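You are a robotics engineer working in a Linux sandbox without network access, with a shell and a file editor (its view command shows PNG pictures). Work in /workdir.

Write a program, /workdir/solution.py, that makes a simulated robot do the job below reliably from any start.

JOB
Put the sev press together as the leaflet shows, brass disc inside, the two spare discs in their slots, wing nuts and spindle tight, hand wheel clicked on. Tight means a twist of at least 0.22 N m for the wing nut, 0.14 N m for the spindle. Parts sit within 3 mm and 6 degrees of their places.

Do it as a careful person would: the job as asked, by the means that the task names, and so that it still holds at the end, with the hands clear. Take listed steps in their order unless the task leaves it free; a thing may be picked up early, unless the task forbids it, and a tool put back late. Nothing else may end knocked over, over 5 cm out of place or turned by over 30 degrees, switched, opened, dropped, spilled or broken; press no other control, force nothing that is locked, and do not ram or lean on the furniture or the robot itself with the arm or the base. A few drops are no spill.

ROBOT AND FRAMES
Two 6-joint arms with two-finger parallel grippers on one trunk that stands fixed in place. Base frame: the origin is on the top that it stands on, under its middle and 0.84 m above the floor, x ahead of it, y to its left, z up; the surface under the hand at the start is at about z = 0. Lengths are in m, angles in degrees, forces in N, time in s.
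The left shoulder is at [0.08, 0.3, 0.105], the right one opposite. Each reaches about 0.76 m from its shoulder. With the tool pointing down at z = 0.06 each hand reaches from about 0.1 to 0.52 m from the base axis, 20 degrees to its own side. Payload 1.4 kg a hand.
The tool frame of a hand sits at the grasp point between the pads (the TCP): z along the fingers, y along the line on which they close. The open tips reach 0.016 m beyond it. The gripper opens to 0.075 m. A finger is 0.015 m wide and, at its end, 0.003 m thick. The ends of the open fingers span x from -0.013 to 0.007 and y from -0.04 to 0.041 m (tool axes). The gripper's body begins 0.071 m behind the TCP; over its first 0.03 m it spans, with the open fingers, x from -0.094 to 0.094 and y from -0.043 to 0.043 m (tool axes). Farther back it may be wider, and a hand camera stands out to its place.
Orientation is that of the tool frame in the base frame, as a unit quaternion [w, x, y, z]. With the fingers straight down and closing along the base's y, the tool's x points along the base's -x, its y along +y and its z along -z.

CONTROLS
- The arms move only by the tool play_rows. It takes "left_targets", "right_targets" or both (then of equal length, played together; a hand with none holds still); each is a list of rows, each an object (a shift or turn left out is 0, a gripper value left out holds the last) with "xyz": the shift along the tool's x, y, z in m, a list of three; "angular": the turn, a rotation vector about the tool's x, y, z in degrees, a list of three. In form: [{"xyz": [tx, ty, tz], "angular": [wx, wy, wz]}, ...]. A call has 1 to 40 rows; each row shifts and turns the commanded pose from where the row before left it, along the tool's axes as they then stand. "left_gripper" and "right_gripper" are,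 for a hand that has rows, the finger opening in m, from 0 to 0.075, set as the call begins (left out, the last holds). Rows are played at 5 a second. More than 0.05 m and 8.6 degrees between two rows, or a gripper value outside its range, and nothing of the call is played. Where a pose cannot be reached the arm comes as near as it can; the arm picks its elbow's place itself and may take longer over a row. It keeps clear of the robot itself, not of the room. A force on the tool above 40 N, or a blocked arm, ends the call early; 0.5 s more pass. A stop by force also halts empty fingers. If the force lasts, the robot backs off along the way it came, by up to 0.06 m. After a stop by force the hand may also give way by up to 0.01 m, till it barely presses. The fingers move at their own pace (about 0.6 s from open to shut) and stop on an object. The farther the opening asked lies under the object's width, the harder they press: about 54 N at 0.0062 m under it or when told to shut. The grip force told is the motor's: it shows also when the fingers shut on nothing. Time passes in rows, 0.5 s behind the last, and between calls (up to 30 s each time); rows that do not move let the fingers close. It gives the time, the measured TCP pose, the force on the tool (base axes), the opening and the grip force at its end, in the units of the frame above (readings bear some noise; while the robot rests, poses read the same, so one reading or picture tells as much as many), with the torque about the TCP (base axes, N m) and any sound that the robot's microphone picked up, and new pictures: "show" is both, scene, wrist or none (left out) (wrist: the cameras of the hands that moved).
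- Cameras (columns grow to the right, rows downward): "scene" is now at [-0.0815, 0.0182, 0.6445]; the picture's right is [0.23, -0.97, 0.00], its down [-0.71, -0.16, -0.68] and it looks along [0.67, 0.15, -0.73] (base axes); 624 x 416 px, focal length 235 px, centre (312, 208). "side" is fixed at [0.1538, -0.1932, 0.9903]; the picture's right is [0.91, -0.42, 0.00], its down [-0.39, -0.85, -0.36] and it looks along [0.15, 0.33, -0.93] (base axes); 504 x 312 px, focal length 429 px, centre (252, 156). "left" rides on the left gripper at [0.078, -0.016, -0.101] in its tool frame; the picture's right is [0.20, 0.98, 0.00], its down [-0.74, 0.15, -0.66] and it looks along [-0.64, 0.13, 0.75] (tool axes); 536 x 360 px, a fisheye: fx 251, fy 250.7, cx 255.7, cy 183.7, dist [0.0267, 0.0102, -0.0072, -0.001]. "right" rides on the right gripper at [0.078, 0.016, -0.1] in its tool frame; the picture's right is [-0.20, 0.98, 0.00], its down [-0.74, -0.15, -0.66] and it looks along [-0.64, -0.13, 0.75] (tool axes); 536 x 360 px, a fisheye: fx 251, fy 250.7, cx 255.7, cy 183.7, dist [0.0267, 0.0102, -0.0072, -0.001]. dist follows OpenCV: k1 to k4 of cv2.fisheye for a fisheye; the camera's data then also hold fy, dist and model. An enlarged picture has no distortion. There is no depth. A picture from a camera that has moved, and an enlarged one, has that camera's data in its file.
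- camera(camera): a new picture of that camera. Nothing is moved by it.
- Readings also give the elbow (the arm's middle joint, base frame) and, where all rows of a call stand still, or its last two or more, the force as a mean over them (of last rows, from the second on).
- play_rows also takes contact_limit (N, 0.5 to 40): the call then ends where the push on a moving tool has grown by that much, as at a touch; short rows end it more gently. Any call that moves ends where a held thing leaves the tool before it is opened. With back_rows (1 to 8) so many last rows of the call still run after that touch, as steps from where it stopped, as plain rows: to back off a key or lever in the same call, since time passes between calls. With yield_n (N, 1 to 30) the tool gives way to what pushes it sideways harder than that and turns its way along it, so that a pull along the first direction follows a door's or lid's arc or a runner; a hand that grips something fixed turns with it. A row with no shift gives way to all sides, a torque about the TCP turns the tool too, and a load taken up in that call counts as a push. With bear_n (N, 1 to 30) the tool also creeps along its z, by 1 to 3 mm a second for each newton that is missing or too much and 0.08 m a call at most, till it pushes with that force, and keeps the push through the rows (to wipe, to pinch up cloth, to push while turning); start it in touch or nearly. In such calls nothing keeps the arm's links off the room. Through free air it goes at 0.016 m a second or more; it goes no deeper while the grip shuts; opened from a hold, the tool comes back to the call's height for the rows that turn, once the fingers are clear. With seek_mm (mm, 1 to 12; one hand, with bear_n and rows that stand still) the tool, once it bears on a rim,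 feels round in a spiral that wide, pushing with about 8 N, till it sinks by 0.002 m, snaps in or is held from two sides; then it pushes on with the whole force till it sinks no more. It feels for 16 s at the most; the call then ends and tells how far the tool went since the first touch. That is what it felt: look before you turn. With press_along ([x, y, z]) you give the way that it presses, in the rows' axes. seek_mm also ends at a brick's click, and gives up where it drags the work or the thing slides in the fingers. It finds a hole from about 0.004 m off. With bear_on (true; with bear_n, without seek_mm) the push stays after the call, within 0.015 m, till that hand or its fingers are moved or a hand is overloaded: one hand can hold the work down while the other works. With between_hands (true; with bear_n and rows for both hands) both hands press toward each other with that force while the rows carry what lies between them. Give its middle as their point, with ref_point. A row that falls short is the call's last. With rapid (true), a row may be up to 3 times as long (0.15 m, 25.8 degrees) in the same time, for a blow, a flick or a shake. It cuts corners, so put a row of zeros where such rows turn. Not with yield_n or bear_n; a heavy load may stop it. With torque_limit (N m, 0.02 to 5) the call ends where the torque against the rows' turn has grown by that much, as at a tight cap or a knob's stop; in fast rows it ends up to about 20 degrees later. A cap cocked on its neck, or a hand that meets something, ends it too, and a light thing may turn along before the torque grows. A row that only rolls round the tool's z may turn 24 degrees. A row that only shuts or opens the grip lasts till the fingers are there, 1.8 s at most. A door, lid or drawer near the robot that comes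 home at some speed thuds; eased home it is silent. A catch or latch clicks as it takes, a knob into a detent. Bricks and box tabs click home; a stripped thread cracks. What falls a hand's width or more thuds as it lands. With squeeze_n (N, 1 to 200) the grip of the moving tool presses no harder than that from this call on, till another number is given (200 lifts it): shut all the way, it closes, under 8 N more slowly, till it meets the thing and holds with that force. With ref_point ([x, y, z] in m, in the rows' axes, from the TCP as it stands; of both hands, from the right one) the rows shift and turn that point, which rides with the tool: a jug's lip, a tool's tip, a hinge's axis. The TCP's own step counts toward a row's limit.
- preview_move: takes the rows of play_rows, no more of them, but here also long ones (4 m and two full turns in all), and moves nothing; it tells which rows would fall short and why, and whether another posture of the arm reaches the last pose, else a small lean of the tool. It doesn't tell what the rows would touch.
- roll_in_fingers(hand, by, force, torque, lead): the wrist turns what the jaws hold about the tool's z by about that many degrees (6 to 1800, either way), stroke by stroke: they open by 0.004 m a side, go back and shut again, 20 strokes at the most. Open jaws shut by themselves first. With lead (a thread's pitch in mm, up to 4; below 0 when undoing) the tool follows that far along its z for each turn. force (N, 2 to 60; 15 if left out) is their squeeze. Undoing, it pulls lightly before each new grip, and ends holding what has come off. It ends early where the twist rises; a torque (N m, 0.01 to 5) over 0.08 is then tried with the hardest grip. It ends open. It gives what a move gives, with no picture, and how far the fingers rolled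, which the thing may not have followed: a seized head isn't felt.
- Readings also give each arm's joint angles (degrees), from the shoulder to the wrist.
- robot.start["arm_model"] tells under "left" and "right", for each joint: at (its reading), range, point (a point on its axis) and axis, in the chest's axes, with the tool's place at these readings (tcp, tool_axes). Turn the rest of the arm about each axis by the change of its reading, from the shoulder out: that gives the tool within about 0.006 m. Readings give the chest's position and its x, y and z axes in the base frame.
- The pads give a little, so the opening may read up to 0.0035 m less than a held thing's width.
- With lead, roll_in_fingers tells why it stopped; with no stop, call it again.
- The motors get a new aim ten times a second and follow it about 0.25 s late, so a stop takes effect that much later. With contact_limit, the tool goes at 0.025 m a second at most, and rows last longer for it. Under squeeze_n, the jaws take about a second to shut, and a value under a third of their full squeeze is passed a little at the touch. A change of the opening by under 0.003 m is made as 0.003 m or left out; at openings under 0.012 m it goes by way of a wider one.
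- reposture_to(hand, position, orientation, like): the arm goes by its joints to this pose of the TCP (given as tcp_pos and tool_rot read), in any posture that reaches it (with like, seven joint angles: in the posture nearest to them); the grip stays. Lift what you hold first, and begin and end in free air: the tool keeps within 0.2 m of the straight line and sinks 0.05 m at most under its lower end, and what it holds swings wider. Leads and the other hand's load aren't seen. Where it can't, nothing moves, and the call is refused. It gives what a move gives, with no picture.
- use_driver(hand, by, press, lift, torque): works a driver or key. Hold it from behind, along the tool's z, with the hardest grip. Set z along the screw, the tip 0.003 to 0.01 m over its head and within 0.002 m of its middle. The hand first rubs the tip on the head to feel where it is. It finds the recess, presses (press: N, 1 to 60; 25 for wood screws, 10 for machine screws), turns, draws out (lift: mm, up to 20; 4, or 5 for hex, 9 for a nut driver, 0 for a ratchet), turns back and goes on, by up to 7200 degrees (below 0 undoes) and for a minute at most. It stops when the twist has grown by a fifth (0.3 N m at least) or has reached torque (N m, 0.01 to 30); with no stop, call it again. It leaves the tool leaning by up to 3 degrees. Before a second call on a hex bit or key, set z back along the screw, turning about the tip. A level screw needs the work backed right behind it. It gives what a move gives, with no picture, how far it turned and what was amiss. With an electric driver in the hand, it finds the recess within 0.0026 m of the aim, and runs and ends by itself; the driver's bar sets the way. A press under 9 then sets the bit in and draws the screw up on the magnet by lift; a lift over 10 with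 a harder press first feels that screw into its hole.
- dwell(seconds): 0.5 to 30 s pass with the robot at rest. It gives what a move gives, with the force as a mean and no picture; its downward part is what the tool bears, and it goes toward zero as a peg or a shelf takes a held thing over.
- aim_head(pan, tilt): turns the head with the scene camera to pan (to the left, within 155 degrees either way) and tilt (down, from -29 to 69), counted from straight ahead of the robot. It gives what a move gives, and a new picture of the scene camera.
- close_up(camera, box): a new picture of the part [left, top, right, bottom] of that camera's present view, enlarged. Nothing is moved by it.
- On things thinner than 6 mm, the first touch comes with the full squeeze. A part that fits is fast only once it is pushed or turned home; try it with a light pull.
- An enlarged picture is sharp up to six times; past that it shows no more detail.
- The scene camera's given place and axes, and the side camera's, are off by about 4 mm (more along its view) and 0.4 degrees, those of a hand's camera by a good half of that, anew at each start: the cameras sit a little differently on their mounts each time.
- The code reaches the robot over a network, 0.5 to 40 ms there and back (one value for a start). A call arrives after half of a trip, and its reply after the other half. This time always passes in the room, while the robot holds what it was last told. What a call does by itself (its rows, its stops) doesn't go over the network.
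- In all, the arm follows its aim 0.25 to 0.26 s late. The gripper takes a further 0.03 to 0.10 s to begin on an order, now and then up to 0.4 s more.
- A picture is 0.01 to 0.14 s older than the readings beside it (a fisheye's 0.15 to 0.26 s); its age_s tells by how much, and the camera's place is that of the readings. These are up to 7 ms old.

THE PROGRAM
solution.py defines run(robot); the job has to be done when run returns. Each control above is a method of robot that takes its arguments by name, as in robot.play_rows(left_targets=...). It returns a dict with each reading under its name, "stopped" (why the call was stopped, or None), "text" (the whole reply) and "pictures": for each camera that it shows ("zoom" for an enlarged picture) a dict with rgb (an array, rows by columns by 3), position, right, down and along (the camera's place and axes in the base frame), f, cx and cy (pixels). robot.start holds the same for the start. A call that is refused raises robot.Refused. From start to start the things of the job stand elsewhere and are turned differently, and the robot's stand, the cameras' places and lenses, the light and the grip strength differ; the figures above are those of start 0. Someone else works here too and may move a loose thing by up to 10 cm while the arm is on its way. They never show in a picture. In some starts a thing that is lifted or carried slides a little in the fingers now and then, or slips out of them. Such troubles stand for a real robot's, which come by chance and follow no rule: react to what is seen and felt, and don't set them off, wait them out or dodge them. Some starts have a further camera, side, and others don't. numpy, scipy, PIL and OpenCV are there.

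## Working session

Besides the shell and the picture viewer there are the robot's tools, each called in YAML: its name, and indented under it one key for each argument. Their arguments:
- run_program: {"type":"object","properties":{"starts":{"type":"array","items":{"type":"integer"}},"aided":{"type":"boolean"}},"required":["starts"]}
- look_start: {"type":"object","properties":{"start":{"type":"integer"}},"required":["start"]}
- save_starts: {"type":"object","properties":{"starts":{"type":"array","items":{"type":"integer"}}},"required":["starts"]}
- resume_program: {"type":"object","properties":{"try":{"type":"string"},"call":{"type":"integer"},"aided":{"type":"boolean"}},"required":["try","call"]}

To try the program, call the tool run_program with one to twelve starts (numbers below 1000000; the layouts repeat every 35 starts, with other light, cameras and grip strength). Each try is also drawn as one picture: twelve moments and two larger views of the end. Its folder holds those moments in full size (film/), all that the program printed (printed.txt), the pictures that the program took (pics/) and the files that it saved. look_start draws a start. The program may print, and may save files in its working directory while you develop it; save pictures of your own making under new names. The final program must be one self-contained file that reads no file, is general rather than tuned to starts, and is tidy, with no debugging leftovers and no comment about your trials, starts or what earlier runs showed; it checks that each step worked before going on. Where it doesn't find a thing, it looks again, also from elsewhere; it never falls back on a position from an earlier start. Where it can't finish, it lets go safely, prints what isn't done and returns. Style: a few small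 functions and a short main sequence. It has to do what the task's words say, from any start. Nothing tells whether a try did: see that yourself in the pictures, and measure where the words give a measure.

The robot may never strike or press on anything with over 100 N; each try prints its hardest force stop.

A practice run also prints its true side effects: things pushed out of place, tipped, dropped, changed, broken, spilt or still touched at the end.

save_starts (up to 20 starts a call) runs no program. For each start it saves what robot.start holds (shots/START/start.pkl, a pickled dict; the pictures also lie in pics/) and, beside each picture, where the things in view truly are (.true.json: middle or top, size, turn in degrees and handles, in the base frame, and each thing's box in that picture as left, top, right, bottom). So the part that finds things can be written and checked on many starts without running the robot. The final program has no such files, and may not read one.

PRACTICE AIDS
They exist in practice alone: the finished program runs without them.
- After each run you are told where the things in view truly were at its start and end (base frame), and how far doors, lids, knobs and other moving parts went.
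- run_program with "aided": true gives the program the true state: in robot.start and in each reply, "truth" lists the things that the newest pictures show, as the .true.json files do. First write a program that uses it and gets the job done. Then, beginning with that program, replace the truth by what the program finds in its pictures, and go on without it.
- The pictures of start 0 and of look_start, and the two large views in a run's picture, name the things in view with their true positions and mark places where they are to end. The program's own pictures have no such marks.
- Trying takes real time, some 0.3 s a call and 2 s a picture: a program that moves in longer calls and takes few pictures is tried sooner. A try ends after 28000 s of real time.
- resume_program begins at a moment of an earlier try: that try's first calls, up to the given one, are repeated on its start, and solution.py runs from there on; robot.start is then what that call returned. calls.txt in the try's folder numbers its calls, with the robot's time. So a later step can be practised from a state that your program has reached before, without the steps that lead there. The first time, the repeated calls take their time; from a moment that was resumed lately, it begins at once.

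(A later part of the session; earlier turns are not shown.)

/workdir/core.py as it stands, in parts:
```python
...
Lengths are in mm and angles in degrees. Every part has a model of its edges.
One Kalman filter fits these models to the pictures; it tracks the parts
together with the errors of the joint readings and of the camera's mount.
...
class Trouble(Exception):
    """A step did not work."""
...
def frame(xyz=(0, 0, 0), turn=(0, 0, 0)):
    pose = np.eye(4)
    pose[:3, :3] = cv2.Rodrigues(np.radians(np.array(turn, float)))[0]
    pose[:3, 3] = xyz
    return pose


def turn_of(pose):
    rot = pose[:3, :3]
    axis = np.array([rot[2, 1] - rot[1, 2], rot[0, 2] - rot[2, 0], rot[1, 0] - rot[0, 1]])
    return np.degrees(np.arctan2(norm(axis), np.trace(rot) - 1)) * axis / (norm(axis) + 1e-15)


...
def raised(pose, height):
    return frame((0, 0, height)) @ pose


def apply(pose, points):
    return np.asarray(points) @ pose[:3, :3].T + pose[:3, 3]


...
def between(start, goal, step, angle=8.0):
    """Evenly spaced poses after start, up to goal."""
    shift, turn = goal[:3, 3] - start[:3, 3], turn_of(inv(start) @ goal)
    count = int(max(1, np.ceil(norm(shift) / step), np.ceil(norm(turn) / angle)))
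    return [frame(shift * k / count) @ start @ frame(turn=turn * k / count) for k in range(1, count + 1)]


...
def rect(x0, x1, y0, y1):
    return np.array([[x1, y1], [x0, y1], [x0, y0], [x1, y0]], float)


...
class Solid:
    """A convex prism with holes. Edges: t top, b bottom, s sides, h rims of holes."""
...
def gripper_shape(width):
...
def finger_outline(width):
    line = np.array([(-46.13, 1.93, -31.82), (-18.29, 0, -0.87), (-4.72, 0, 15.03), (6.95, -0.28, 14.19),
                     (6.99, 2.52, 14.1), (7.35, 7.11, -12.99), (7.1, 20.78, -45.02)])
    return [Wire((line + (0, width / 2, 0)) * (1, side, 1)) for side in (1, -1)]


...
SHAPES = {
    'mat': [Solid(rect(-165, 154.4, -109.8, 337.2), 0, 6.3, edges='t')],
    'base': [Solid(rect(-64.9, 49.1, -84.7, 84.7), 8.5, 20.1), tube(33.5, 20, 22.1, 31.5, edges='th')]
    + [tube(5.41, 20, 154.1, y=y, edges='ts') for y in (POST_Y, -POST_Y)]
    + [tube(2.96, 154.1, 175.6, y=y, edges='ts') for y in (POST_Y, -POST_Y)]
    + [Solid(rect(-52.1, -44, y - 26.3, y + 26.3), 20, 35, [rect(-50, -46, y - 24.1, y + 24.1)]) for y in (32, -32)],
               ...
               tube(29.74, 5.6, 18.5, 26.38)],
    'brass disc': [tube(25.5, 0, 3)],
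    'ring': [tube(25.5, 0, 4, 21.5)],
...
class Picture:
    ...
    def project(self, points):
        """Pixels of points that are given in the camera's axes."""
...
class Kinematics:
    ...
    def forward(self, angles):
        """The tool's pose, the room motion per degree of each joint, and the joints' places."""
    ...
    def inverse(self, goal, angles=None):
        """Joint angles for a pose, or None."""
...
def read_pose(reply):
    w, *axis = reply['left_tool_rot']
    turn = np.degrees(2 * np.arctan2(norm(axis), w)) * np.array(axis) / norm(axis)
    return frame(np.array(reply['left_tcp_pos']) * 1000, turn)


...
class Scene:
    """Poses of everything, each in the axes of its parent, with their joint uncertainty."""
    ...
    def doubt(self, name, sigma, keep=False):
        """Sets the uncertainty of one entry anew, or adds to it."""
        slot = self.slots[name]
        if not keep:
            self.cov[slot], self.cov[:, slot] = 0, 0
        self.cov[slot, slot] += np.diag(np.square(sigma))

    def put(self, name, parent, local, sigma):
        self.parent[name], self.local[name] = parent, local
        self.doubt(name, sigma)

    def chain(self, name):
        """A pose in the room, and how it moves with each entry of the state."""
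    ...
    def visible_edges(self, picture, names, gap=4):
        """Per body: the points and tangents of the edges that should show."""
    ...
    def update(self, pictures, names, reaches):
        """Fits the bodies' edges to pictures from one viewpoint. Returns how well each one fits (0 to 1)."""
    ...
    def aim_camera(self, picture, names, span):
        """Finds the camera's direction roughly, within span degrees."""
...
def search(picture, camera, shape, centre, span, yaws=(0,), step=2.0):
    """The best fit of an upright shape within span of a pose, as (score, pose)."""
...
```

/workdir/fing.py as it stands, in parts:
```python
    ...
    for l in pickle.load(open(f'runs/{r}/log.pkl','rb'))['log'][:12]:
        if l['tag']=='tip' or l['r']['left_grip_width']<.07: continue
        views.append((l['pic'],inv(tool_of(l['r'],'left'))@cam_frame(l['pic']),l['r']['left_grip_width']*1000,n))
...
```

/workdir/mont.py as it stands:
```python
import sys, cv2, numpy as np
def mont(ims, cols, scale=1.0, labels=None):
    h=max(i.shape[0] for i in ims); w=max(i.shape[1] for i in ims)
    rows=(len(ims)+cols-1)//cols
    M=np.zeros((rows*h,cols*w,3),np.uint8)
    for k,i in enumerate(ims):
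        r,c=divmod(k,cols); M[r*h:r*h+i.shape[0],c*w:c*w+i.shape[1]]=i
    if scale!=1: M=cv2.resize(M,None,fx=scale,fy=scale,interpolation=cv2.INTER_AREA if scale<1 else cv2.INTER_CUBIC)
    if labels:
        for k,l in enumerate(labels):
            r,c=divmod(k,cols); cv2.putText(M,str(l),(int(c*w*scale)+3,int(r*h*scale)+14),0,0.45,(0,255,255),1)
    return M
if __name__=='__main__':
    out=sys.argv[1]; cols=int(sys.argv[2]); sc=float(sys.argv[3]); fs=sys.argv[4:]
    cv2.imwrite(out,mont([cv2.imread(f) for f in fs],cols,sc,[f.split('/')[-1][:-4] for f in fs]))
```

```bash
cd /workdir; cat > hand.py <<'EOF'
from core import *

# ----------------------------------------------------------------- the kit

DOWN = np.diag([-1.0, 1, -1, 1])
CAMERA_BODY = [Solid(rect(68, 108, -38, 2), -132, -92), Solid(rect(-15, 88, -20, 6), -142, -112)]
KEEP_OUT = [Solid(rect(-600, 600, 365, 700), 0, 900), Solid(rect(185, 600, -60, 400), 0, 230),
            Solid(rect(-200, 400, -500, -150), 0, 90)]

# Each part's shape and its holder on the mat, where it is looked for first.
HOLDERS = {
    'bowl': ('bowl', -120.2, 295, 8), 'star disc': ('disc', 41.8, 135, 8), 'ribbon disc': ('disc', 41.8, 175, 8),
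    'first spacer': ('spacer', -35.2, 245, 8), 'second spacer': ('spacer', -35.2, 300, 8),
    'cradle': ('cradle', 114.8, 235, 16), 'brass disc': ('brass disc', 36.8, 305, 16), 'ring': ('ring', 36.8, 235, 16),
    'barrel': ('barrel', -120.2, 195, 8), 'piston': ('piston', -127.2, 118, 8), 'bridge': ('bridge', 114.8, 5, 16),
    'first nut': ('nut', -127.2, -25, 8), 'second nut': ('nut', -127.2, -75, 8),
    'spindle': ('spindle', -35.2, 185, 9), 'wheel': ('wheel', -127.2, 42, 8)}
STANDING = (2, 2, 0.1, 0.1, 0.1, 2)


def tool_pose(point, yaw, lean, tilt=0):
    """The tool at a point, turned by yaw, with its fingers swung forward by lean and to the left by tilt."""
    return frame(point, (0, 0, yaw)) @ frame(turn=(tilt, 0, 0)) @ frame(turn=(0, -lean, 0)) @ DOWN


def cloud(shape):
    """Points all over the surface of a shape."""
    points = []
    for solid in shape:
        ticks = [np.linspace(a, b, 2 + int((b - a) / 5)) for a, b in zip(solid.corners.min(0), solid.corners.max(0))]
        grid = np.stack(np.meshgrid(*ticks), -1).reshape(-1, 3)
        depth = (grid @ solid.planes[:, :3].T + solid.planes[:, 3]).max(1)
        points += [grid[(depth < 0.5) & (depth > -5)], solid.corners]
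    return np.concatenate(points)


class Obstacles:
    """A map of heights with a margin round everything, against which poses of the hand are checked."""

    def __init__(self, scene, width, margin, without=()):
        self.kinematics, self.offsets = scene.kinematics, scene.offsets
        carried = [name for name in scene.shape if scene.parent[name] == 'tool' and name != 'fingers']
        self.points = np.concatenate([cloud(gripper_shape(width) + CAMERA_BODY)]
                                     + [apply(scene.local[name], cloud(scene.shape[name])) for name in carried])
        things = [apply(scene.pose(name), solid.corners) for name in scene.shape
                  if name not in ('fingers', 'mat', *carried, *without) for solid in scene.shape[name]]
        self.heights = np.zeros((700, 700), np.float32)
        self.draw(things)
        disc = cv2.getStructuringElement(cv2.MORPH_ELLIPSE, (margin // 2 * 2 + 1,) * 2)
        self.heights = np.maximum(cv2.dilate(self.heights, disc) + margin * (self.heights > 0), 8)
        self.draw([apply(scene.pose('mat'), solid.corners) for solid in KEEP_OUT])

    def draw(self, things):
        for corners in things:
            layer = np.zeros_like(self.heights)
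            outline = cv2.convexHull(np.rint(corners[:, 1::-1] / 2 + (300, 200)).astype(np.int32))
            cv2.fillConvexPoly(layer, outline, float(corners[:, 2].max()))
            self.heights = np.maximum(self.heights, layer)

    def clear(self, points):
        cells = np.rint(points[:, :2] / 2 + (200, 300)).astype(int).clip(0, 699)
        return (points[:, 2] > self.heights[cells[:, 0], cells[:, 1]]).all()

    def allow(self, poses):
        """Whether the hand is clear at all the poses, and the arm reaches them and is clear too."""
        if not all(self.clear(apply(pose, self.points)) for pose in poses):
            return False
        angles = None
        for pose in poses:
            angles = self.kinematics.inverse(pose, angles)
            if angles is None:
                return False
            low, high = self.kinematics.range.T + self.offsets
            joints = self.kinematics.forward(angles)[2][2:5]
            if (angles < low).any() or (angles > high).any() or not self.clear(joints + (0, 45, -40)):
                return False
        return True


def detour(pose, chance):
    """A random pose above and behind a pose, partly turned toward an easy posture of the arm."""
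    point = pose[:3, 3] + (chance.uniform(-80, 10), chance.uniform(-40, 20), 0)
    point[2] = chance.uniform(point[2], max(point[2], 270))
    easy = tool_pose(point, np.degrees(np.arctan2(point[1] - 300, point[0] - 60)), 35)
    return frame(point - pose[:3, 3]) @ pose @ frame(turn=turn_of(inv(pose) @ easy) * chance.uniform(0, 1.3).__float__())


def chained(stops, step):
    return [pose for a, b in zip(stops, stops[1:]) for pose in between(a, b, step)]


def route(scene, width, goal):
    """A short, free way from the tool's pose to the goal, as a list of stops."""
    start, chance = scene.pose('tool'), np.random.default_rng(0)
    ways = [[start, goal]] + [[start, raised(start, a), raised(goal, b), goal] for a in (0, 40, 80) for b in (0, 40, 80)]
    ways += [[start, detour(start, chance), detour(goal, chance), goal] for _ in range(300)]
    ways.sort(key=lambda stops: sum(norm((a - b)[:3, 3]) + 2 * norm(turn_of(inv(a) @ b)) for a, b in zip(stops, stops[1:])))
    for margin, spare in ((18, 2), (10, 1), (4, 1), (2, 2)):
        obstacles = Obstacles(scene, width, margin)
        for stops in ways:
            if obstacles.allow(chained(stops, 12)[spare:-spare]):
                return stops[1:]
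    raise Trouble('no free way')


class Hand:
    """The left arm with its camera. Poses are true poses in the room, as the scene knows them."""

    def __init__(self, robot):
        self.robot = robot
        self.scene = Scene(Kinematics(robot.start), ['mat', 'base', *HOLDERS])
        self.note(robot.start)
        mount = inv(self.reading) @ Picture(robot.start['pictures']['left']).pose
        self.scene.put('camera', 'tool', mount, (1.3, 1.3, 2.5, 0.25, 0.25, 0.25))

    def note(self, reply):
        """Takes in new readings; what was learnt about the old posture fades with the way moved."""
        scene = self.scene
        self.reply, self.reading, self.width = reply, read_pose(reply), reply['left_grip_width'] * 1000
        angles = scene.kinematics.inverse(self.reading, scene.angles)
        kept, slot = np.exp(-np.abs(angles - scene.angles).max() / 20), scene.slots['tool']
        scene.angles, scene.shape['fingers'] = angles, gripper_shape(self.width)
        scene.local['tool'] = frame(scene.local['tool'][:3, 3] * kept, turn_of(scene.local['tool']) * kept)
        scene.cov[slot] *= kept
        scene.cov[:, slot] *= kept
        scene.doubt('tool', np.array([0.5, 0.5, 0.5, 0.3, 0.3, 0.3]) * np.sqrt(1 - kept ** 2), keep=True)

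    @property
    def pose(self):
        return self.scene.pose('tool')

    def as_read(self, pose):
        """What the readings will tell when the tool truly is at this pose."""
        scene = self.scene
        angles = scene.kinematics.inverse(pose @ inv(scene.local['tool']), scene.angles)
        if angles is None:
            raise Trouble('out of reach')
        return scene.kinematics.forward(angles - scene.offsets)[0]

    def play(self, poses, width=None, rest=0, **options):
        """One row to each pose, then rows of rest. Returns why it stopped early, or None."""
        read = [self.reading] + [self.as_read(pose) for pose in poses]
        steps = [inv(a) @ b for a, b in zip(read, read[1:])]
        rows = [{'xyz': list(step[:3, 3] / 1000), 'angular': list(turn_of(step))} for step in steps] + [{}] * rest
        if width is not None:
            options['left_gripper'] = float(np.clip(width, 0, 75)) / 1000
        for first in range(0, len(rows), 40):
            self.note(self.robot.play_rows(left_targets=rows[first:first + 40], **options))
            if self.reply['stopped']:
                break
        return self.reply['stopped']

    def move(self, *stops, step=30, **options):
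        return self.play(chained([self.pose, *stops], step), **options)

    def travel(self, goal, width=None):
        stopped = self.move(*route(self.scene, max(self.width, width or 0), goal), width=width, rest=1)
        if stopped:
            raise Trouble(stopped)

    def pictures(self, *spots):
        """The hand camera's picture, and an enlarged one round each (point, radius)."""
        taken = [Picture(self.robot.camera(camera='left')['pictures']['left'])]
        for point, radius in spots:
            seen = apply(inv(self.scene.pose('camera')), point)
            half = np.clip(radius * taken[0].focal / norm(seen), 40, 150)
            centre = taken[0].project(seen).clip(half, taken[0].size - half)
            box = np.r_[centre - half, centre + half].astype(int).tolist()
            taken.append(Picture(self.robot.close_up(camera='left', box=box)['pictures']['zoom']))
        return taken

    def look(self, *spots, reaches=(4, 3, 2, 2, 1.5, 1.5)):
        """Takes pictures and brings the scene up to date. Returns how well each body fits."""
        scene, self.seen = self.scene, self.pictures(*spots)
        names = [name for name in scene.shape if name != 'fingers']
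        moves = scene.chain('camera')[1][3:]
        unsure = np.sqrt(np.linalg.eigvalsh(moves @ scene.cov @ moves.T).max())
        if unsure > 0.8:
            scene.aim_camera(self.seen[0], names, min(3 * unsure, 8))
            reaches = (8, 6, 5, *reaches)
        self.fits = scene.update(self.seen, names, reaches)
        return self.fits


def find_kit(hand):
    """Finds the mat and the base with the head camera, turning the head if they don't show."""
    scene, data = hand.scene, hand.robot.start['pictures']['scene']
    for pan in (15, 35, -5, None):
        picture = Picture(data)
        score, pose = search(picture, picture.pose, SHAPES['base'][:1] + SHAPES['mat'], frame((360, 120, 0)), 200,
                             np.arange(-21, 22, 3), 4)
        if score > 0.45:
            break
        if pan is None:
            raise Trouble('the press base is not in sight')
        data = hand.robot.aim_head(pan=pan, tilt=50)['pictures']['scene']
    scene.put('mat', None, pose, (10, 10, 0.5, 0.1, 0.1, 1.5))
    scene.put('base', 'mat', np.eye(4), STANDING)
    scene.shape.update(mat=SHAPES['mat'], base=SHAPES['base'])
    for name, (kind, *place) in HOLDERS.items():
        scene.put(name, 'mat', frame(place), STANDING)
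        scene.shape[name] = SHAPES[kind]


def gauge_camera(hand):
    """Learns how the camera sits on the hand from the outline of the open fingers."""
    scene = hand.scene
    shapes, scene.shape = scene.shape, {'fingers': finger_outline(hand.width)}
    fits = scene.update(hand.pictures((apply(hand.pose, (0, 0, 5)), 60)), ['fingers'], (10, 8, 6, 4, 3, 2, 1.5, 1.5))
    scene.shape = shapes
    return fits['fingers']


VIEWS = [((-20, 230, 170), 0, 12), ((-60, 120, 215), -30, 24), ((-60, -10, 215), -50, 26)]


def survey(hand):
    """Looks over the kit from several sides, which also gauges the arm."""
    hand.look()
    for point, yaw, lean in VIEWS:
        hand.travel(hand.scene.pose('mat') @ tool_pose(point, yaw, lean))
        hand.look()
EOF
cat > dbg.py <<'EOF'
# development helpers: overlays, truth comparison, saving state
import pickle, time, sys, os
import hand as H
from hand import *
from mont import mont
np.set_printoptions(precision=2,suppress=True,linewidth=200)
N=[0]; T0=time.time()
def overlay(scene,pic,names=None):
    im=pic.data['rgb'][...,::-1].copy(); im=cv2.convertScaleAbs(im,alpha=max(1,95/im.mean()))
    view=inv(scene.pose('camera'))
    for n,(P,_) in scene.visible_edges(pic,names or list(k for k in scene.shape if k!='fingers'),5).items():
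        for u,v in (pic.project(apply(view@scene.pose(n),P))-.5).round().astype(int): im[v,u]=(255,0,255)
    return im
def rel(scene,name,to='base'):
    E=inv(scene.pose(to))@scene.pose(name); return np.r_[E[:3,3],turn_of(E)]
def vec(E): return np.r_[E[:3,3],turn_of(E)]
def truth(reply): return {t['name']+str(i if t['name'] in('wing nut','black spacer') else ''):t for i,t in enumerate(reply.get('truth') or [])}
def state(hand):
    return pickle.dumps({k:v for k,v in vars(hand).items() if k not in('robot','seen','reply')})
_look=Hand.look
def look(self,*a,**k):
    before=state(self); p0=self.pose; f=_look(self,*a,**k); N[0]+=1; os.makedirs('ov',exist_ok=True)
    cv2.imwrite(f'ov/{N[0]:03d}.jpg',mont([overlay(self.scene,p) for p in self.seen],len(self.seen)),[1,92])
    pickle.dump(dict(before=before,pics=[p.data for p in self.seen],kw=k),open(f'ov/{N[0]:03d}.pkl','wb'))
    print(f"look {N[0]} t={self.reply['time']:.0f} d={vec(inv(p0)@self.pose)}",' '.join(f'{n[:3]+n[-2:]}:{v:.2f}' for n,v in sorted(f.items())),flush=True)
    return f
Hand.look=look
EOF
cat > solution.py <<'EOF'
import sys; sys.path.insert(0,'/workdir')
from dbg import *
def run(robot):
    h=Hand(robot); S=h.scene; find_kit(h)
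    print('gauge',gauge_camera(h),vec(S.local['camera'])); survey(h)
    print('offsets',S.offsets,'cam',vec(S.local['camera']))
    for n in HOLDERS: print(n,rel(S,n,'mat')-np.r_[HOLDERS[n][1:],0,0,0])
    print('base',rel(S,'base','mat'),vec(S.pose('base')),[t for t in robot.start['truth'] if 'base' in t['name']])
    B=S.pose('base'); G=B@tool_pose((0,62,215),-30,28); h.travel(G); h.look((apply(B,(0,62,170)),40))
    print('err',vec(inv(B)@h.pose@inv(G)@B)[3:],(h.pose-G)[:3,3])
    # small steps
    for ax in range(3):
        for d in [.5]*8+[-.5]*12+[.5]*4:
            v=np.zeros(3); v[ax]=d; r0=h.reading; a0=S.angles
            h.note(robot.play_rows(left_targets=[{'xyz':list(r0[:3,:3].T@v/1000)}]))
            print('step',ax,d,(h.reading-r0)[:3,3],S.angles-a0,np.array(h.reply['left_wrist_force']))
    print(h.reply['left_tcp_pos'],h.reply['left_tool_rot'],h.reply['left_joint angles'])
    # push on the left post from the front
    h.travel(B@tool_pose((-40,62,185),-90,20),width=0); h.look(); h.move(B@tool_pose((-14,62,180),-90,20)); h.look()
    for k in range(14):
        r0=h.reading; h.note(robot.play_rows(left_targets=[{'xyz':list(r0[:3,:3].T@B[:3,0]*.0015)},{},{}],show='scene' if k%3==1 else 'none'))
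        print('push',rel(S,'tool')[:3],np.array(h.reply['left_wrist_force']),h.reply['stopped'],[(t['centre'],t['tilt'],t['yaw']) for t in h.reply.get('truth') or [] if 'base' in t['name']])
    h.look(); h.move(B@tool_pose((-40,62,185),-90,20),rest=2); h.look()
EOF
```

```text
(no output)
```

run_program:
  starts: [0]
  aided: true

```text
start 0: the program ran to its end; ended at 82 s after 105 calls; force stops 0; side effects: none; picture: runs/007_start0/film.png
truly, at the start (base frame, m): press base middle [0.369, 0.083, 0.092], turned -90.0 degrees; catch bowl middle [0.256, 0.377, 0.021], turned -90.0 degrees; black spacer middle [0.341, 0.382, 0.033], turned -90.0 degrees; black spacer middle [0.341, 0.327, 0.033], turned -90.0 degrees; disc cradle middle [0.491, 0.318, 0.026], turned -90.0 degrees; brass sev disc middle [0.413, 0.388, 0.018], turned -90.0 degrees; steel star disc middle [0.418, 0.218, 0.033], turned -180.0 degrees; copper ribbon disc middle [0.418, 0.258, 0.033], turned -180.0 degrees; red sealing ring middle [0.413, 0.318, 0.018], turned -90.0 degrees; brass barrel middle [0.256, 0.277, 0.043], turned -90.0 degrees; piston middle [0.249, 0.2, 0.035], turned -90.0 degrees; top bridge middle [0.492, 0.088, 0.025], turned -90.0 degrees; wing nut middle [0.25, 0.057, 0.018], turned 0.0 degrees; wing nut middle [0.25, 0.007, 0.018], turned 0.0 degrees; spindle middle [0.341, 0.267, 0.039], turned -90.0 degrees; black hand wheel middle [0.25, 0.124, 0.02], turned -90.0 degrees
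truly, at the end (base frame, m): press base middle [0.369, 0.083, 0.092], turned -90.0 degrees; catch bowl middle [0.256, 0.377, 0.021], turned -90.0 degrees; black spacer middle [0.341, 0.382, 0.033], turned -90.0 degrees; black spacer middle [0.341, 0.327, 0.033], turned -90.0 degrees; disc cradle middle [0.491, 0.318, 0.026], turned -90.0 degrees; brass sev disc middle [0.413, 0.388, 0.018], turned -90.0 degrees; steel star disc middle [0.418, 0.218, 0.033], turned -180.0 degrees; copper ribbon disc middle [0.418, 0.258, 0.033], turned -180.0 degrees; red sealing ring middle [0.413, 0.318, 0.018], turned -90.0 degrees; brass barrel middle [0.256, 0.277, 0.043], turned -90.0 degrees; piston middle [0.249, 0.2, 0.035], turned -90.0 degrees; top bridge middle [0.492, 0.088, 0.025], turned -90.0 degrees; wing nut middle [0.25, 0.057, 0.018], turned 0.0 degrees; wing nut middle [0.25, 0.007, 0.018], turned 0.0 degrees; spindle middle [0.341, 0.267, 0.039], turned -90.0 degrees; black hand wheel middle [0.25, 0.124, 0.02], turned -90.0 degrees
 -0.5 [-0.1 -0.4 -0.8] [ 0.07 -0.07  0.28 -0.24  0.02  0.03] [ 0.3 -0.1 -0.1]
step 2 -0.5 [ 0.   0.  -0.1] [-0.06 -0.02  0.05 -0.04 -0.16 -0.13] [0.1 0.5 0.6]
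step 2 -0.5 [-0.2  0.5 -1.6] [-0.03  0.05  0.25 -0.04  0.1   0.09] [ 0.5 -0.6  0.5]
step 2 -0.5 [ 0.  -0.1 -0.1] [ 0.02  0.    0.02 -0.02  0.01  0.01] [ 0.4 -0.8  0. ]
step 2 -0.5 [ 0.  -0.5 -0.5] [ 0.08  0.01  0.11 -0.12  0.04  0.07] [ 0.6 -0.3 -0.8]
step 2 -0.5 [0. 0. 0.] [0. 0. 0. 0. 0. 0.] [ 0.2 -0.9  0.4]
step 2 0.5 [0. 0. 0.] [0. 0. 0. 0. 0. 0.] [1.4 0.  1.2]
step 2 0.5 [0. 0. 0.] [0. 0. 0. 0. 0. 0.] [ 0.2 -1.4  1.3]
step 2 0.5 [0. 0. 0.] [0. 0. 0. 0. 0. 0.] [ 0.1 -0.6  0. ]
step 2 0.5 [-0.1  0.4  0. ] [-0.06 -0.06  0.06 -0.   -0.03 -0.05] [-1.4 -0.4 -0.6]
[0.3785, 0.1427, 0.2147] [0.231, 0.274, 0.931, -0.067] [25.5, 5.0, 0.0, 80.4, 67.0, 86.7, -6.4]
look 6 t=64 d=[-0.13 -0.5  -0.4  -0.1   0.15  0.01] basse:0.63 brige:0.58 firut:0.64 matat:0.89 secut:0.66 wheel:0.90
look 7 t=65 d=[ 0.01 -0.6  -0.12  0.17  0.05 -0.05] basse:0.56 brige:0.59 firut:0.69 matat:0.90 secut:0.65 wheel:0.81
push [-13.97  62.57 180.07] [-0.2  0.   0. ] None [([0.369, 0.083, 0.092], 0, -90.0)]
push [-11.95  63.45 180.38] [-0.9  0.3 -0.2] None [([0.369, 0.083, 0.092], 0, -90.0)]
push [-11.23  63.04 180.68] [-0.8 -0.1 -0.8] None [([0.369, 0.083, 0.092], 0, -90.0)]
push [ -9.61  62.93 179.99] [-1.2 -0.3 -0.2] None [([0.369, 0.083, 0.092], 0, -90.0)]
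push [ -7.8   62.92 180.  ] [-0.8  0.4 -0.5] None [([0.369, 0.083, 0.092], 0, -90.0)]
push [ -7.27  62.91 180.21] [-1.2  0.6 -1. ] None [([0.369, 0.083, 0.092], 0, -90.0)]
push [ -7.16  63.11 180.51] [-1.   0.4  0. ] None [([0.369, 0.083, 0.092], 0, -90.0)]
push [ -7.01  63.1  180.53] [-1.6 -0.1 -0.2] None [([0.369, 0.083, 0.092], 0, -90.0)]
push [ -7.01  63.11 180.52] [-2.4 -0.4 -1. ] None [([0.369, 0.083, 0.092], 0, -90.0)]
push [ -6.79  63.2  180.52] [-2.7 -1.1 -0.3] None [([0.369, 0.083, 0.092], 0, -90.0)]
push [ -6.78  63.3  180.53] [-2.  -0.8 -0.2] None [([0.369, 0.083, 0.092], 0, -90.0)]
push [ -6.65  63.2  180.54] [-2.2 -0.7  0.7] None [([0.369, 0.083, 0.092], 0, -90.0)]
push [ -6.53  63.29 180.65] [-3.3 -0.7 -0.3] None [([0.369, 0.083, 0.092], 0, -90.0)]
push [ -6.22  63.29 180.55] [-3.4 -0.8 -0.5] None [([0.369, 0.083, 0.092], 0, -90.0)]
look 8 t=81 d=[-0.06 -0.29 -0.08 -0.16 -0.01 -0.01] basse:0.64 brige:0.60 firut:0.70 matat:0.95 secut:0.67 wheel:0.79
look 9 t=82 d=[ 0.58  0.25 -0.37 -0.21  0.22 -0.07] basse:0.64 brige:0.60 firut:0.63 matat:0.89 secut:0.70 wheel:0.84
```

```bash
cd /workdir; head -75 runs/007_start0/printed.txt | cut -c1-260; python mont.py tmp/a.png 2 0.7 runs/007_start0/ov/00[1-7].jpg
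```

```text
gauge 0.8204068268481245 [  77.65  -17.31 -101.9   -34.28  -28.13   74.46]
look 1 t=0 d=[-3.89 -0.61  1.55 -0.19 -0.79 -2.13] basse:0.79 bowwl:0.97 brasc:0.80 brige:0.68 crale:0.59 firer:0.90 matat:0.89 ribsc:0.59 rinng:0.80 secer:0.74 spile:0.65 stasc:0.70
look 2 t=3 d=[3.06 0.86 0.16 0.27 0.27 0.38] basse:0.62 bowwl:0.79 brasc:0.81 brige:0.59 crale:0.54 firer:0.66 matat:0.93 ribsc:0.58 rinng:0.73 secer:0.74 spile:0.61 stasc:0.66
look 3 t=5 d=[ 1.93 -1.03 -0.58 -0.67  0.33 -0.9 ] basse:0.55 brasc:0.77 brige:0.54 crale:0.50 firut:0.74 firer:0.71 matat:0.95 ribsc:0.63 rinng:0.65 secut:0.67 secer:0.74 spile:0.61 stasc:0.51
look 4 t=7 d=[-0.31  0.35  0.52 -0.47  0.58  0.02] basse:0.63 brige:0.61 crale:0.61 matat:0.75 ribsc:0.55 stasc:0.44
offsets [-0.07 -0.28  0.66 -0.64  0.57  2.53] cam [  77.64  -17.34 -101.92  -34.28  -28.12   74.46]
bowl [ 1.19 -1.49 -0.    0.    0.   -0.05]
star disc [-0.52 -0.26 -0.01  0.   -0.   -0.55]
ribbon disc [-1.72 -0.7  -0.    0.   -0.   -0.72]
first spacer [ 0.61 -1.34 -0.    0.01 -0.   -0.04]
second spacer [ 0.6  -1.65 -0.    0.01  0.    0.07]
cradle [-0.46 -1.59 -0.   -0.   -0.01  0.01]
brass disc [ 0.12 -1.86 -0.    0.    0.   -0.09]
ring [ 0.21 -1.32 -0.   -0.    0.    0.01]
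barrel [ 0. -0.  0. -0. -0. -0.]
piston [ 0. -0.  0. -0. -0. -0.]
bridge [ 0.11 -0.32 -0.01  0.01 -0.01 -0.04]
first nut [ 0.93 -0.    0.   -0.    0.    0.07]
second nut [ 1.2   0.53 -0.   -0.    0.    0.11]
spindle [ 0.96 -0.9  -0.01  0.01  0.   -0.07]
wheel [ 0.  0.  0. -0. -0. -0.]
base [ 0.6  -1.02  0.01 -0.07  0.08 -0.1 ] [377.64  83.05   0.15  -0.09   0.17   0.23] [{'name': 'press base', 'centre': [0.369, 0.083, 0.092], 'size': [0.17, 0.115, 0.169], 'yaw': -90.0, 'tilt': 0, 'foot_top_z': [0.008, 0.177]}]
look 5 t=8 d=[-0.21 -1.18 -0.35 -0.04  0.09  0.13] basse:0.74 brige:0.77 crale:0.55 matat:0.93 ribsc:0.58 rinng:0.81 stasc:0.50
err [-0.18 -0.14 -0.58] [-0.8  -2.85  1.37]
step 0 0.5 [0. 0. 0.] [0. 0. 0. 0. 0. 0.] [-1.2  0.6 -0.8]
step 0 0.5 [ 0.6 -1.2 -0.2] [ 0.15  0.23 -0.2  -0.02  0.05  0.03] [-2.1  0.8 -2.2]
step 0 0.5 [1.3 0.5 0.2] [-0.17  0.11 -0.14 -0.09 -0.04 -0.05] [ 0.  -0.1  0.3]
step 0 0.5 [0.  0.  0.1] [-0.    0.01 -0.03  0.02 -0.   -0.  ] [ 0.5 -0.7 -0.5]
step 0 0.5 [ 0.4 -0.5 -0.9] [ 0.03  0.28 -0.16  0.1  -0.02  0.03] [ 0.1  0.4 -0.6]
step 0 0.5 [0.  0.  0.1] [ 0.    0.01 -0.03  0.02  0.    0.  ] [-0.9  0.4  0.1]
step 0 0.5 [ 0.3 -0.1 -0.1] [-0.01  0.06 -0.05 -0.02 -0.   -0.01] [-0.7  0.4 -0.2]
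step 0 0.5 [ 1.4  0.3 -0.2] [-0.1   0.25 -0.24 -0.    0.09 -0.01] [-1.4  0.1 -0.9]
step 0 -0.5 [-0.2  0.1  0.2] [ 0.01 -0.15  0.15 -0.11  0.02  0.01] [ 1.4 -1.2  1.8]
step 0 -0.5 [ 0.1 -0.2 -0.1] [ 0.01  0.14 -0.17  0.13 -0.01  0.01] [-1.  -0.3 -0.5]
step 0 -0.5 [-0.1  0.1 -0.1] [-0.01 -0.04  0.07 -0.03 -0.   -0.01] [ 0.9 -0.7  1.1]
step 0 -0.5 [-1.   0.2 -0.6] [-0.02 -0.14  0.26  0.01 -0.15 -0.07] [ 0.2 -0.3  0.8]
step 0 -0.5 [0.1 0.  0. ] [-0.01  0.02 -0.02  0.   -0.   -0.01] [0.  0.1 0.1]
step 0 -0.5 [-0.6  0.   0.3] [ 0.05 -0.25  0.24 -0.15  0.06  0.12] [1.9 0.  0.3]
step 0 -0.5 [0. 0. 0.] [0. 0. 0. 0. 0. 0.] [ 0.3 -0.7  0.5]
step 0 -0.5 [-0.7 -0.7  0.2] [ 0.23 -0.04 -0.02  0.07  0.19  0.07] [ 2.5 -1.6  3.1]
step 0 -0.5 [-0.1  0.5 -0.5] [-0.14  0.01  0.07  0.04 -0.19 -0.07] [-0.3 -0.3  0.6]
step 0 -0.5 [-0.7  0.2  0. ] [ 0.02 -0.16  0.18 -0.02  0.01  0.02] [-0.3 -0.3  0.2]
step 0 -0.5 [-0.2  0.1  0.3] [ 0.01 -0.16  0.15 -0.12  0.01 -0.02] [-0.1  0.1  0.7]
step 0 -0.5 [-1.4  0.3 -0.8] [ 0.1  -0.11  0.23  0.14  0.13  0.1 ] [-0.8  0.3 -1.1]
step 0 0.5 [0.  0.1 0.1] [-0.07 -0.14  0.17 -0.17 -0.1   0.07] [ 0.7  0.3 -0.5]
step 0 0.5 [0.3 0.3 0. ] [-0.07  0.03 -0.04  0.01 -0.03 -0.06] [-0.4  0.7 -1.3]
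step 0 0.5 [-0.1  0.   0. ] [ 0.01 -0.02  0.02 -0.    0.    0.01] [-0.9  1.  -0.3]
step 0 0.5 [ 0.5 -0.4  0.9] [ 0.04  0.07 -0.25  0.04  0.02  0.  ] [-1.5  1.6 -0.3]
step 1 0.5 [0.5 0.2 0.8] [-0.06  0.06 -0.23  0.09  0.   -0.02] [-1.1  0.  -0.8]
step 1 0.5 [0. 0. 0.] [0. 0. 0. 0. 0. 0.] [-0.3 -0.3 -0.4]
step 1 0.5 [ 0.4  0.5 -0.1] [-0.11 -0.12  0.2  -0.22 -0.02 -0.02] [ 1.2  0.8 -0.6]
step 1 0.5 [0. 0. 0.] [0. 0. 0. 0. 0. 0.] [ 0.   0.  -0.8]
step 1 0.5 [0.  0.3 0. ] [ 0.01 -0.01  0.    0.03  0.12 -0.02] [-0.3  0.4  0.3]
step 1 0.5 [-0.2  0.3 -0.2] [-0.04  0.04 -0.04  0.13 -0.09 -0.25] [ 3.3 -1.   1.4]
step 1 0.5 [ 0.6  1.  -0.2] [-0.21  0.02  0.02 -0.03 -0.04  0.06] [ 1.  -0.4  0.2]
step 1 0.5 [0.  0.1 0. ] [-0.02 -0.01  0.01  0.   -0.01 -0.01] [-0.3 -0.4  0.5]
step 1 -0.5 [0. 0. 0.] [0. 0. 0. 0. 0. 0.] [-0.8 -0.1 -1.1]
step 1 -0.5 [-0.1 -0.3  0. ] [ 0.06  0.01 -0.01 -0.    0.03  0.05] [-0.6 -0.4 -0.5]
step 1 -0.5 [-0.1 -0.2  0. ] [ 0.04 -0.02  0.03 -0.02 -0.02 -0.1 ] [-0.2 -0.5 -0.1]
step 1 -0.5 [0. 0. 0.] [0. 0. 0. 0. 0. 0.] [ 0.4 -0.7  0.4]
step 1 -0.5 [-0.2 -0.7  0.1] [ 0.13  0.03 -0.06  0.02  0.06  0.12] [-0.2  0.   0.2]
step 1 -0.5 [ 0.  -0.2 -0.1] [ 0.03  0.01  0.01 -0.02  0.02  0.03] [-0.6  0.3 -0.4]
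step 1 -0.5 [0.  0.  0.1] [-0.    0.01 -0.03  0.02 -0.   -0.  ] [-0.2  0.6  0.2]
step 1 -0.5 [-0.2 -0.3  0. ] [ 0.   -0.03  0.04 -0.03 -0.11  0.03] [-1.2 -0.3 -0.3]
step 1 -0.5 [-0.2 -0.4 -0.1] [ 0.08 -0.01  0.04 -0.03  0.04  0.07] [-1.2  0.4 -0.7]
step 1 -0.5 [-0.4 -0.6  0.1] [ 0.13 -0.02 -0.    0.01  0.06  0.11] [-0.6  0.9  0.2]
step 1 -0.5 [0.  0.1 0. ] [-0.02 -0.01  0.01  0.   -0.01 -0.01] [-0.7  0.3  0.1]
step 1 -0.5 [ 0.6 -0.5  0. ] [-0.03  0.17 -0.18  0.01 -0.09  0.14] [-1.4  1.1 -2.5]
step 1 0.5 [-0.6 -0.8  0. ] [ 0.24 -0.05  0.05 -0.01  0.19  0.05] [ 0.4  0.  -1.9]
step 1 0.5 [0.4 1.  0.1] [-0.2   0.01 -0.04  0.06 -0.06 -0.04] [ 0.5 -0.9 -0.3]
step 1 0.5 [ 0.  -0.2 -0.1] [ 0.03  0.01  0.01 -0.02  0.02  0.03] [ 0.1 -0.4  0.3]
step 1 0.5 [0.3 0.6 0. ] [-0.12  0.   -0.01  0.01 -0.06 -0.11] [-0.5 -0.9  0. ]
step 2 0.5 [ 0.  -0.1  0. ] [ 0.02 -0.01  0.01 -0.02 -0.03 -0.12] [-0.2 -0.3 -0.9]
step 2 0.5 [0.  0.  0.1] [-0.    0.01 -0.03  0.02 -0.   -0.  ] [-0.9  0.1 -0.6]
step 2 0.5 [-0.4 -0.5  0.9] [ 0.11  0.03 -0.25  0.21  0.05  0.1 ] [-0.7  0.6 -0.5]
```

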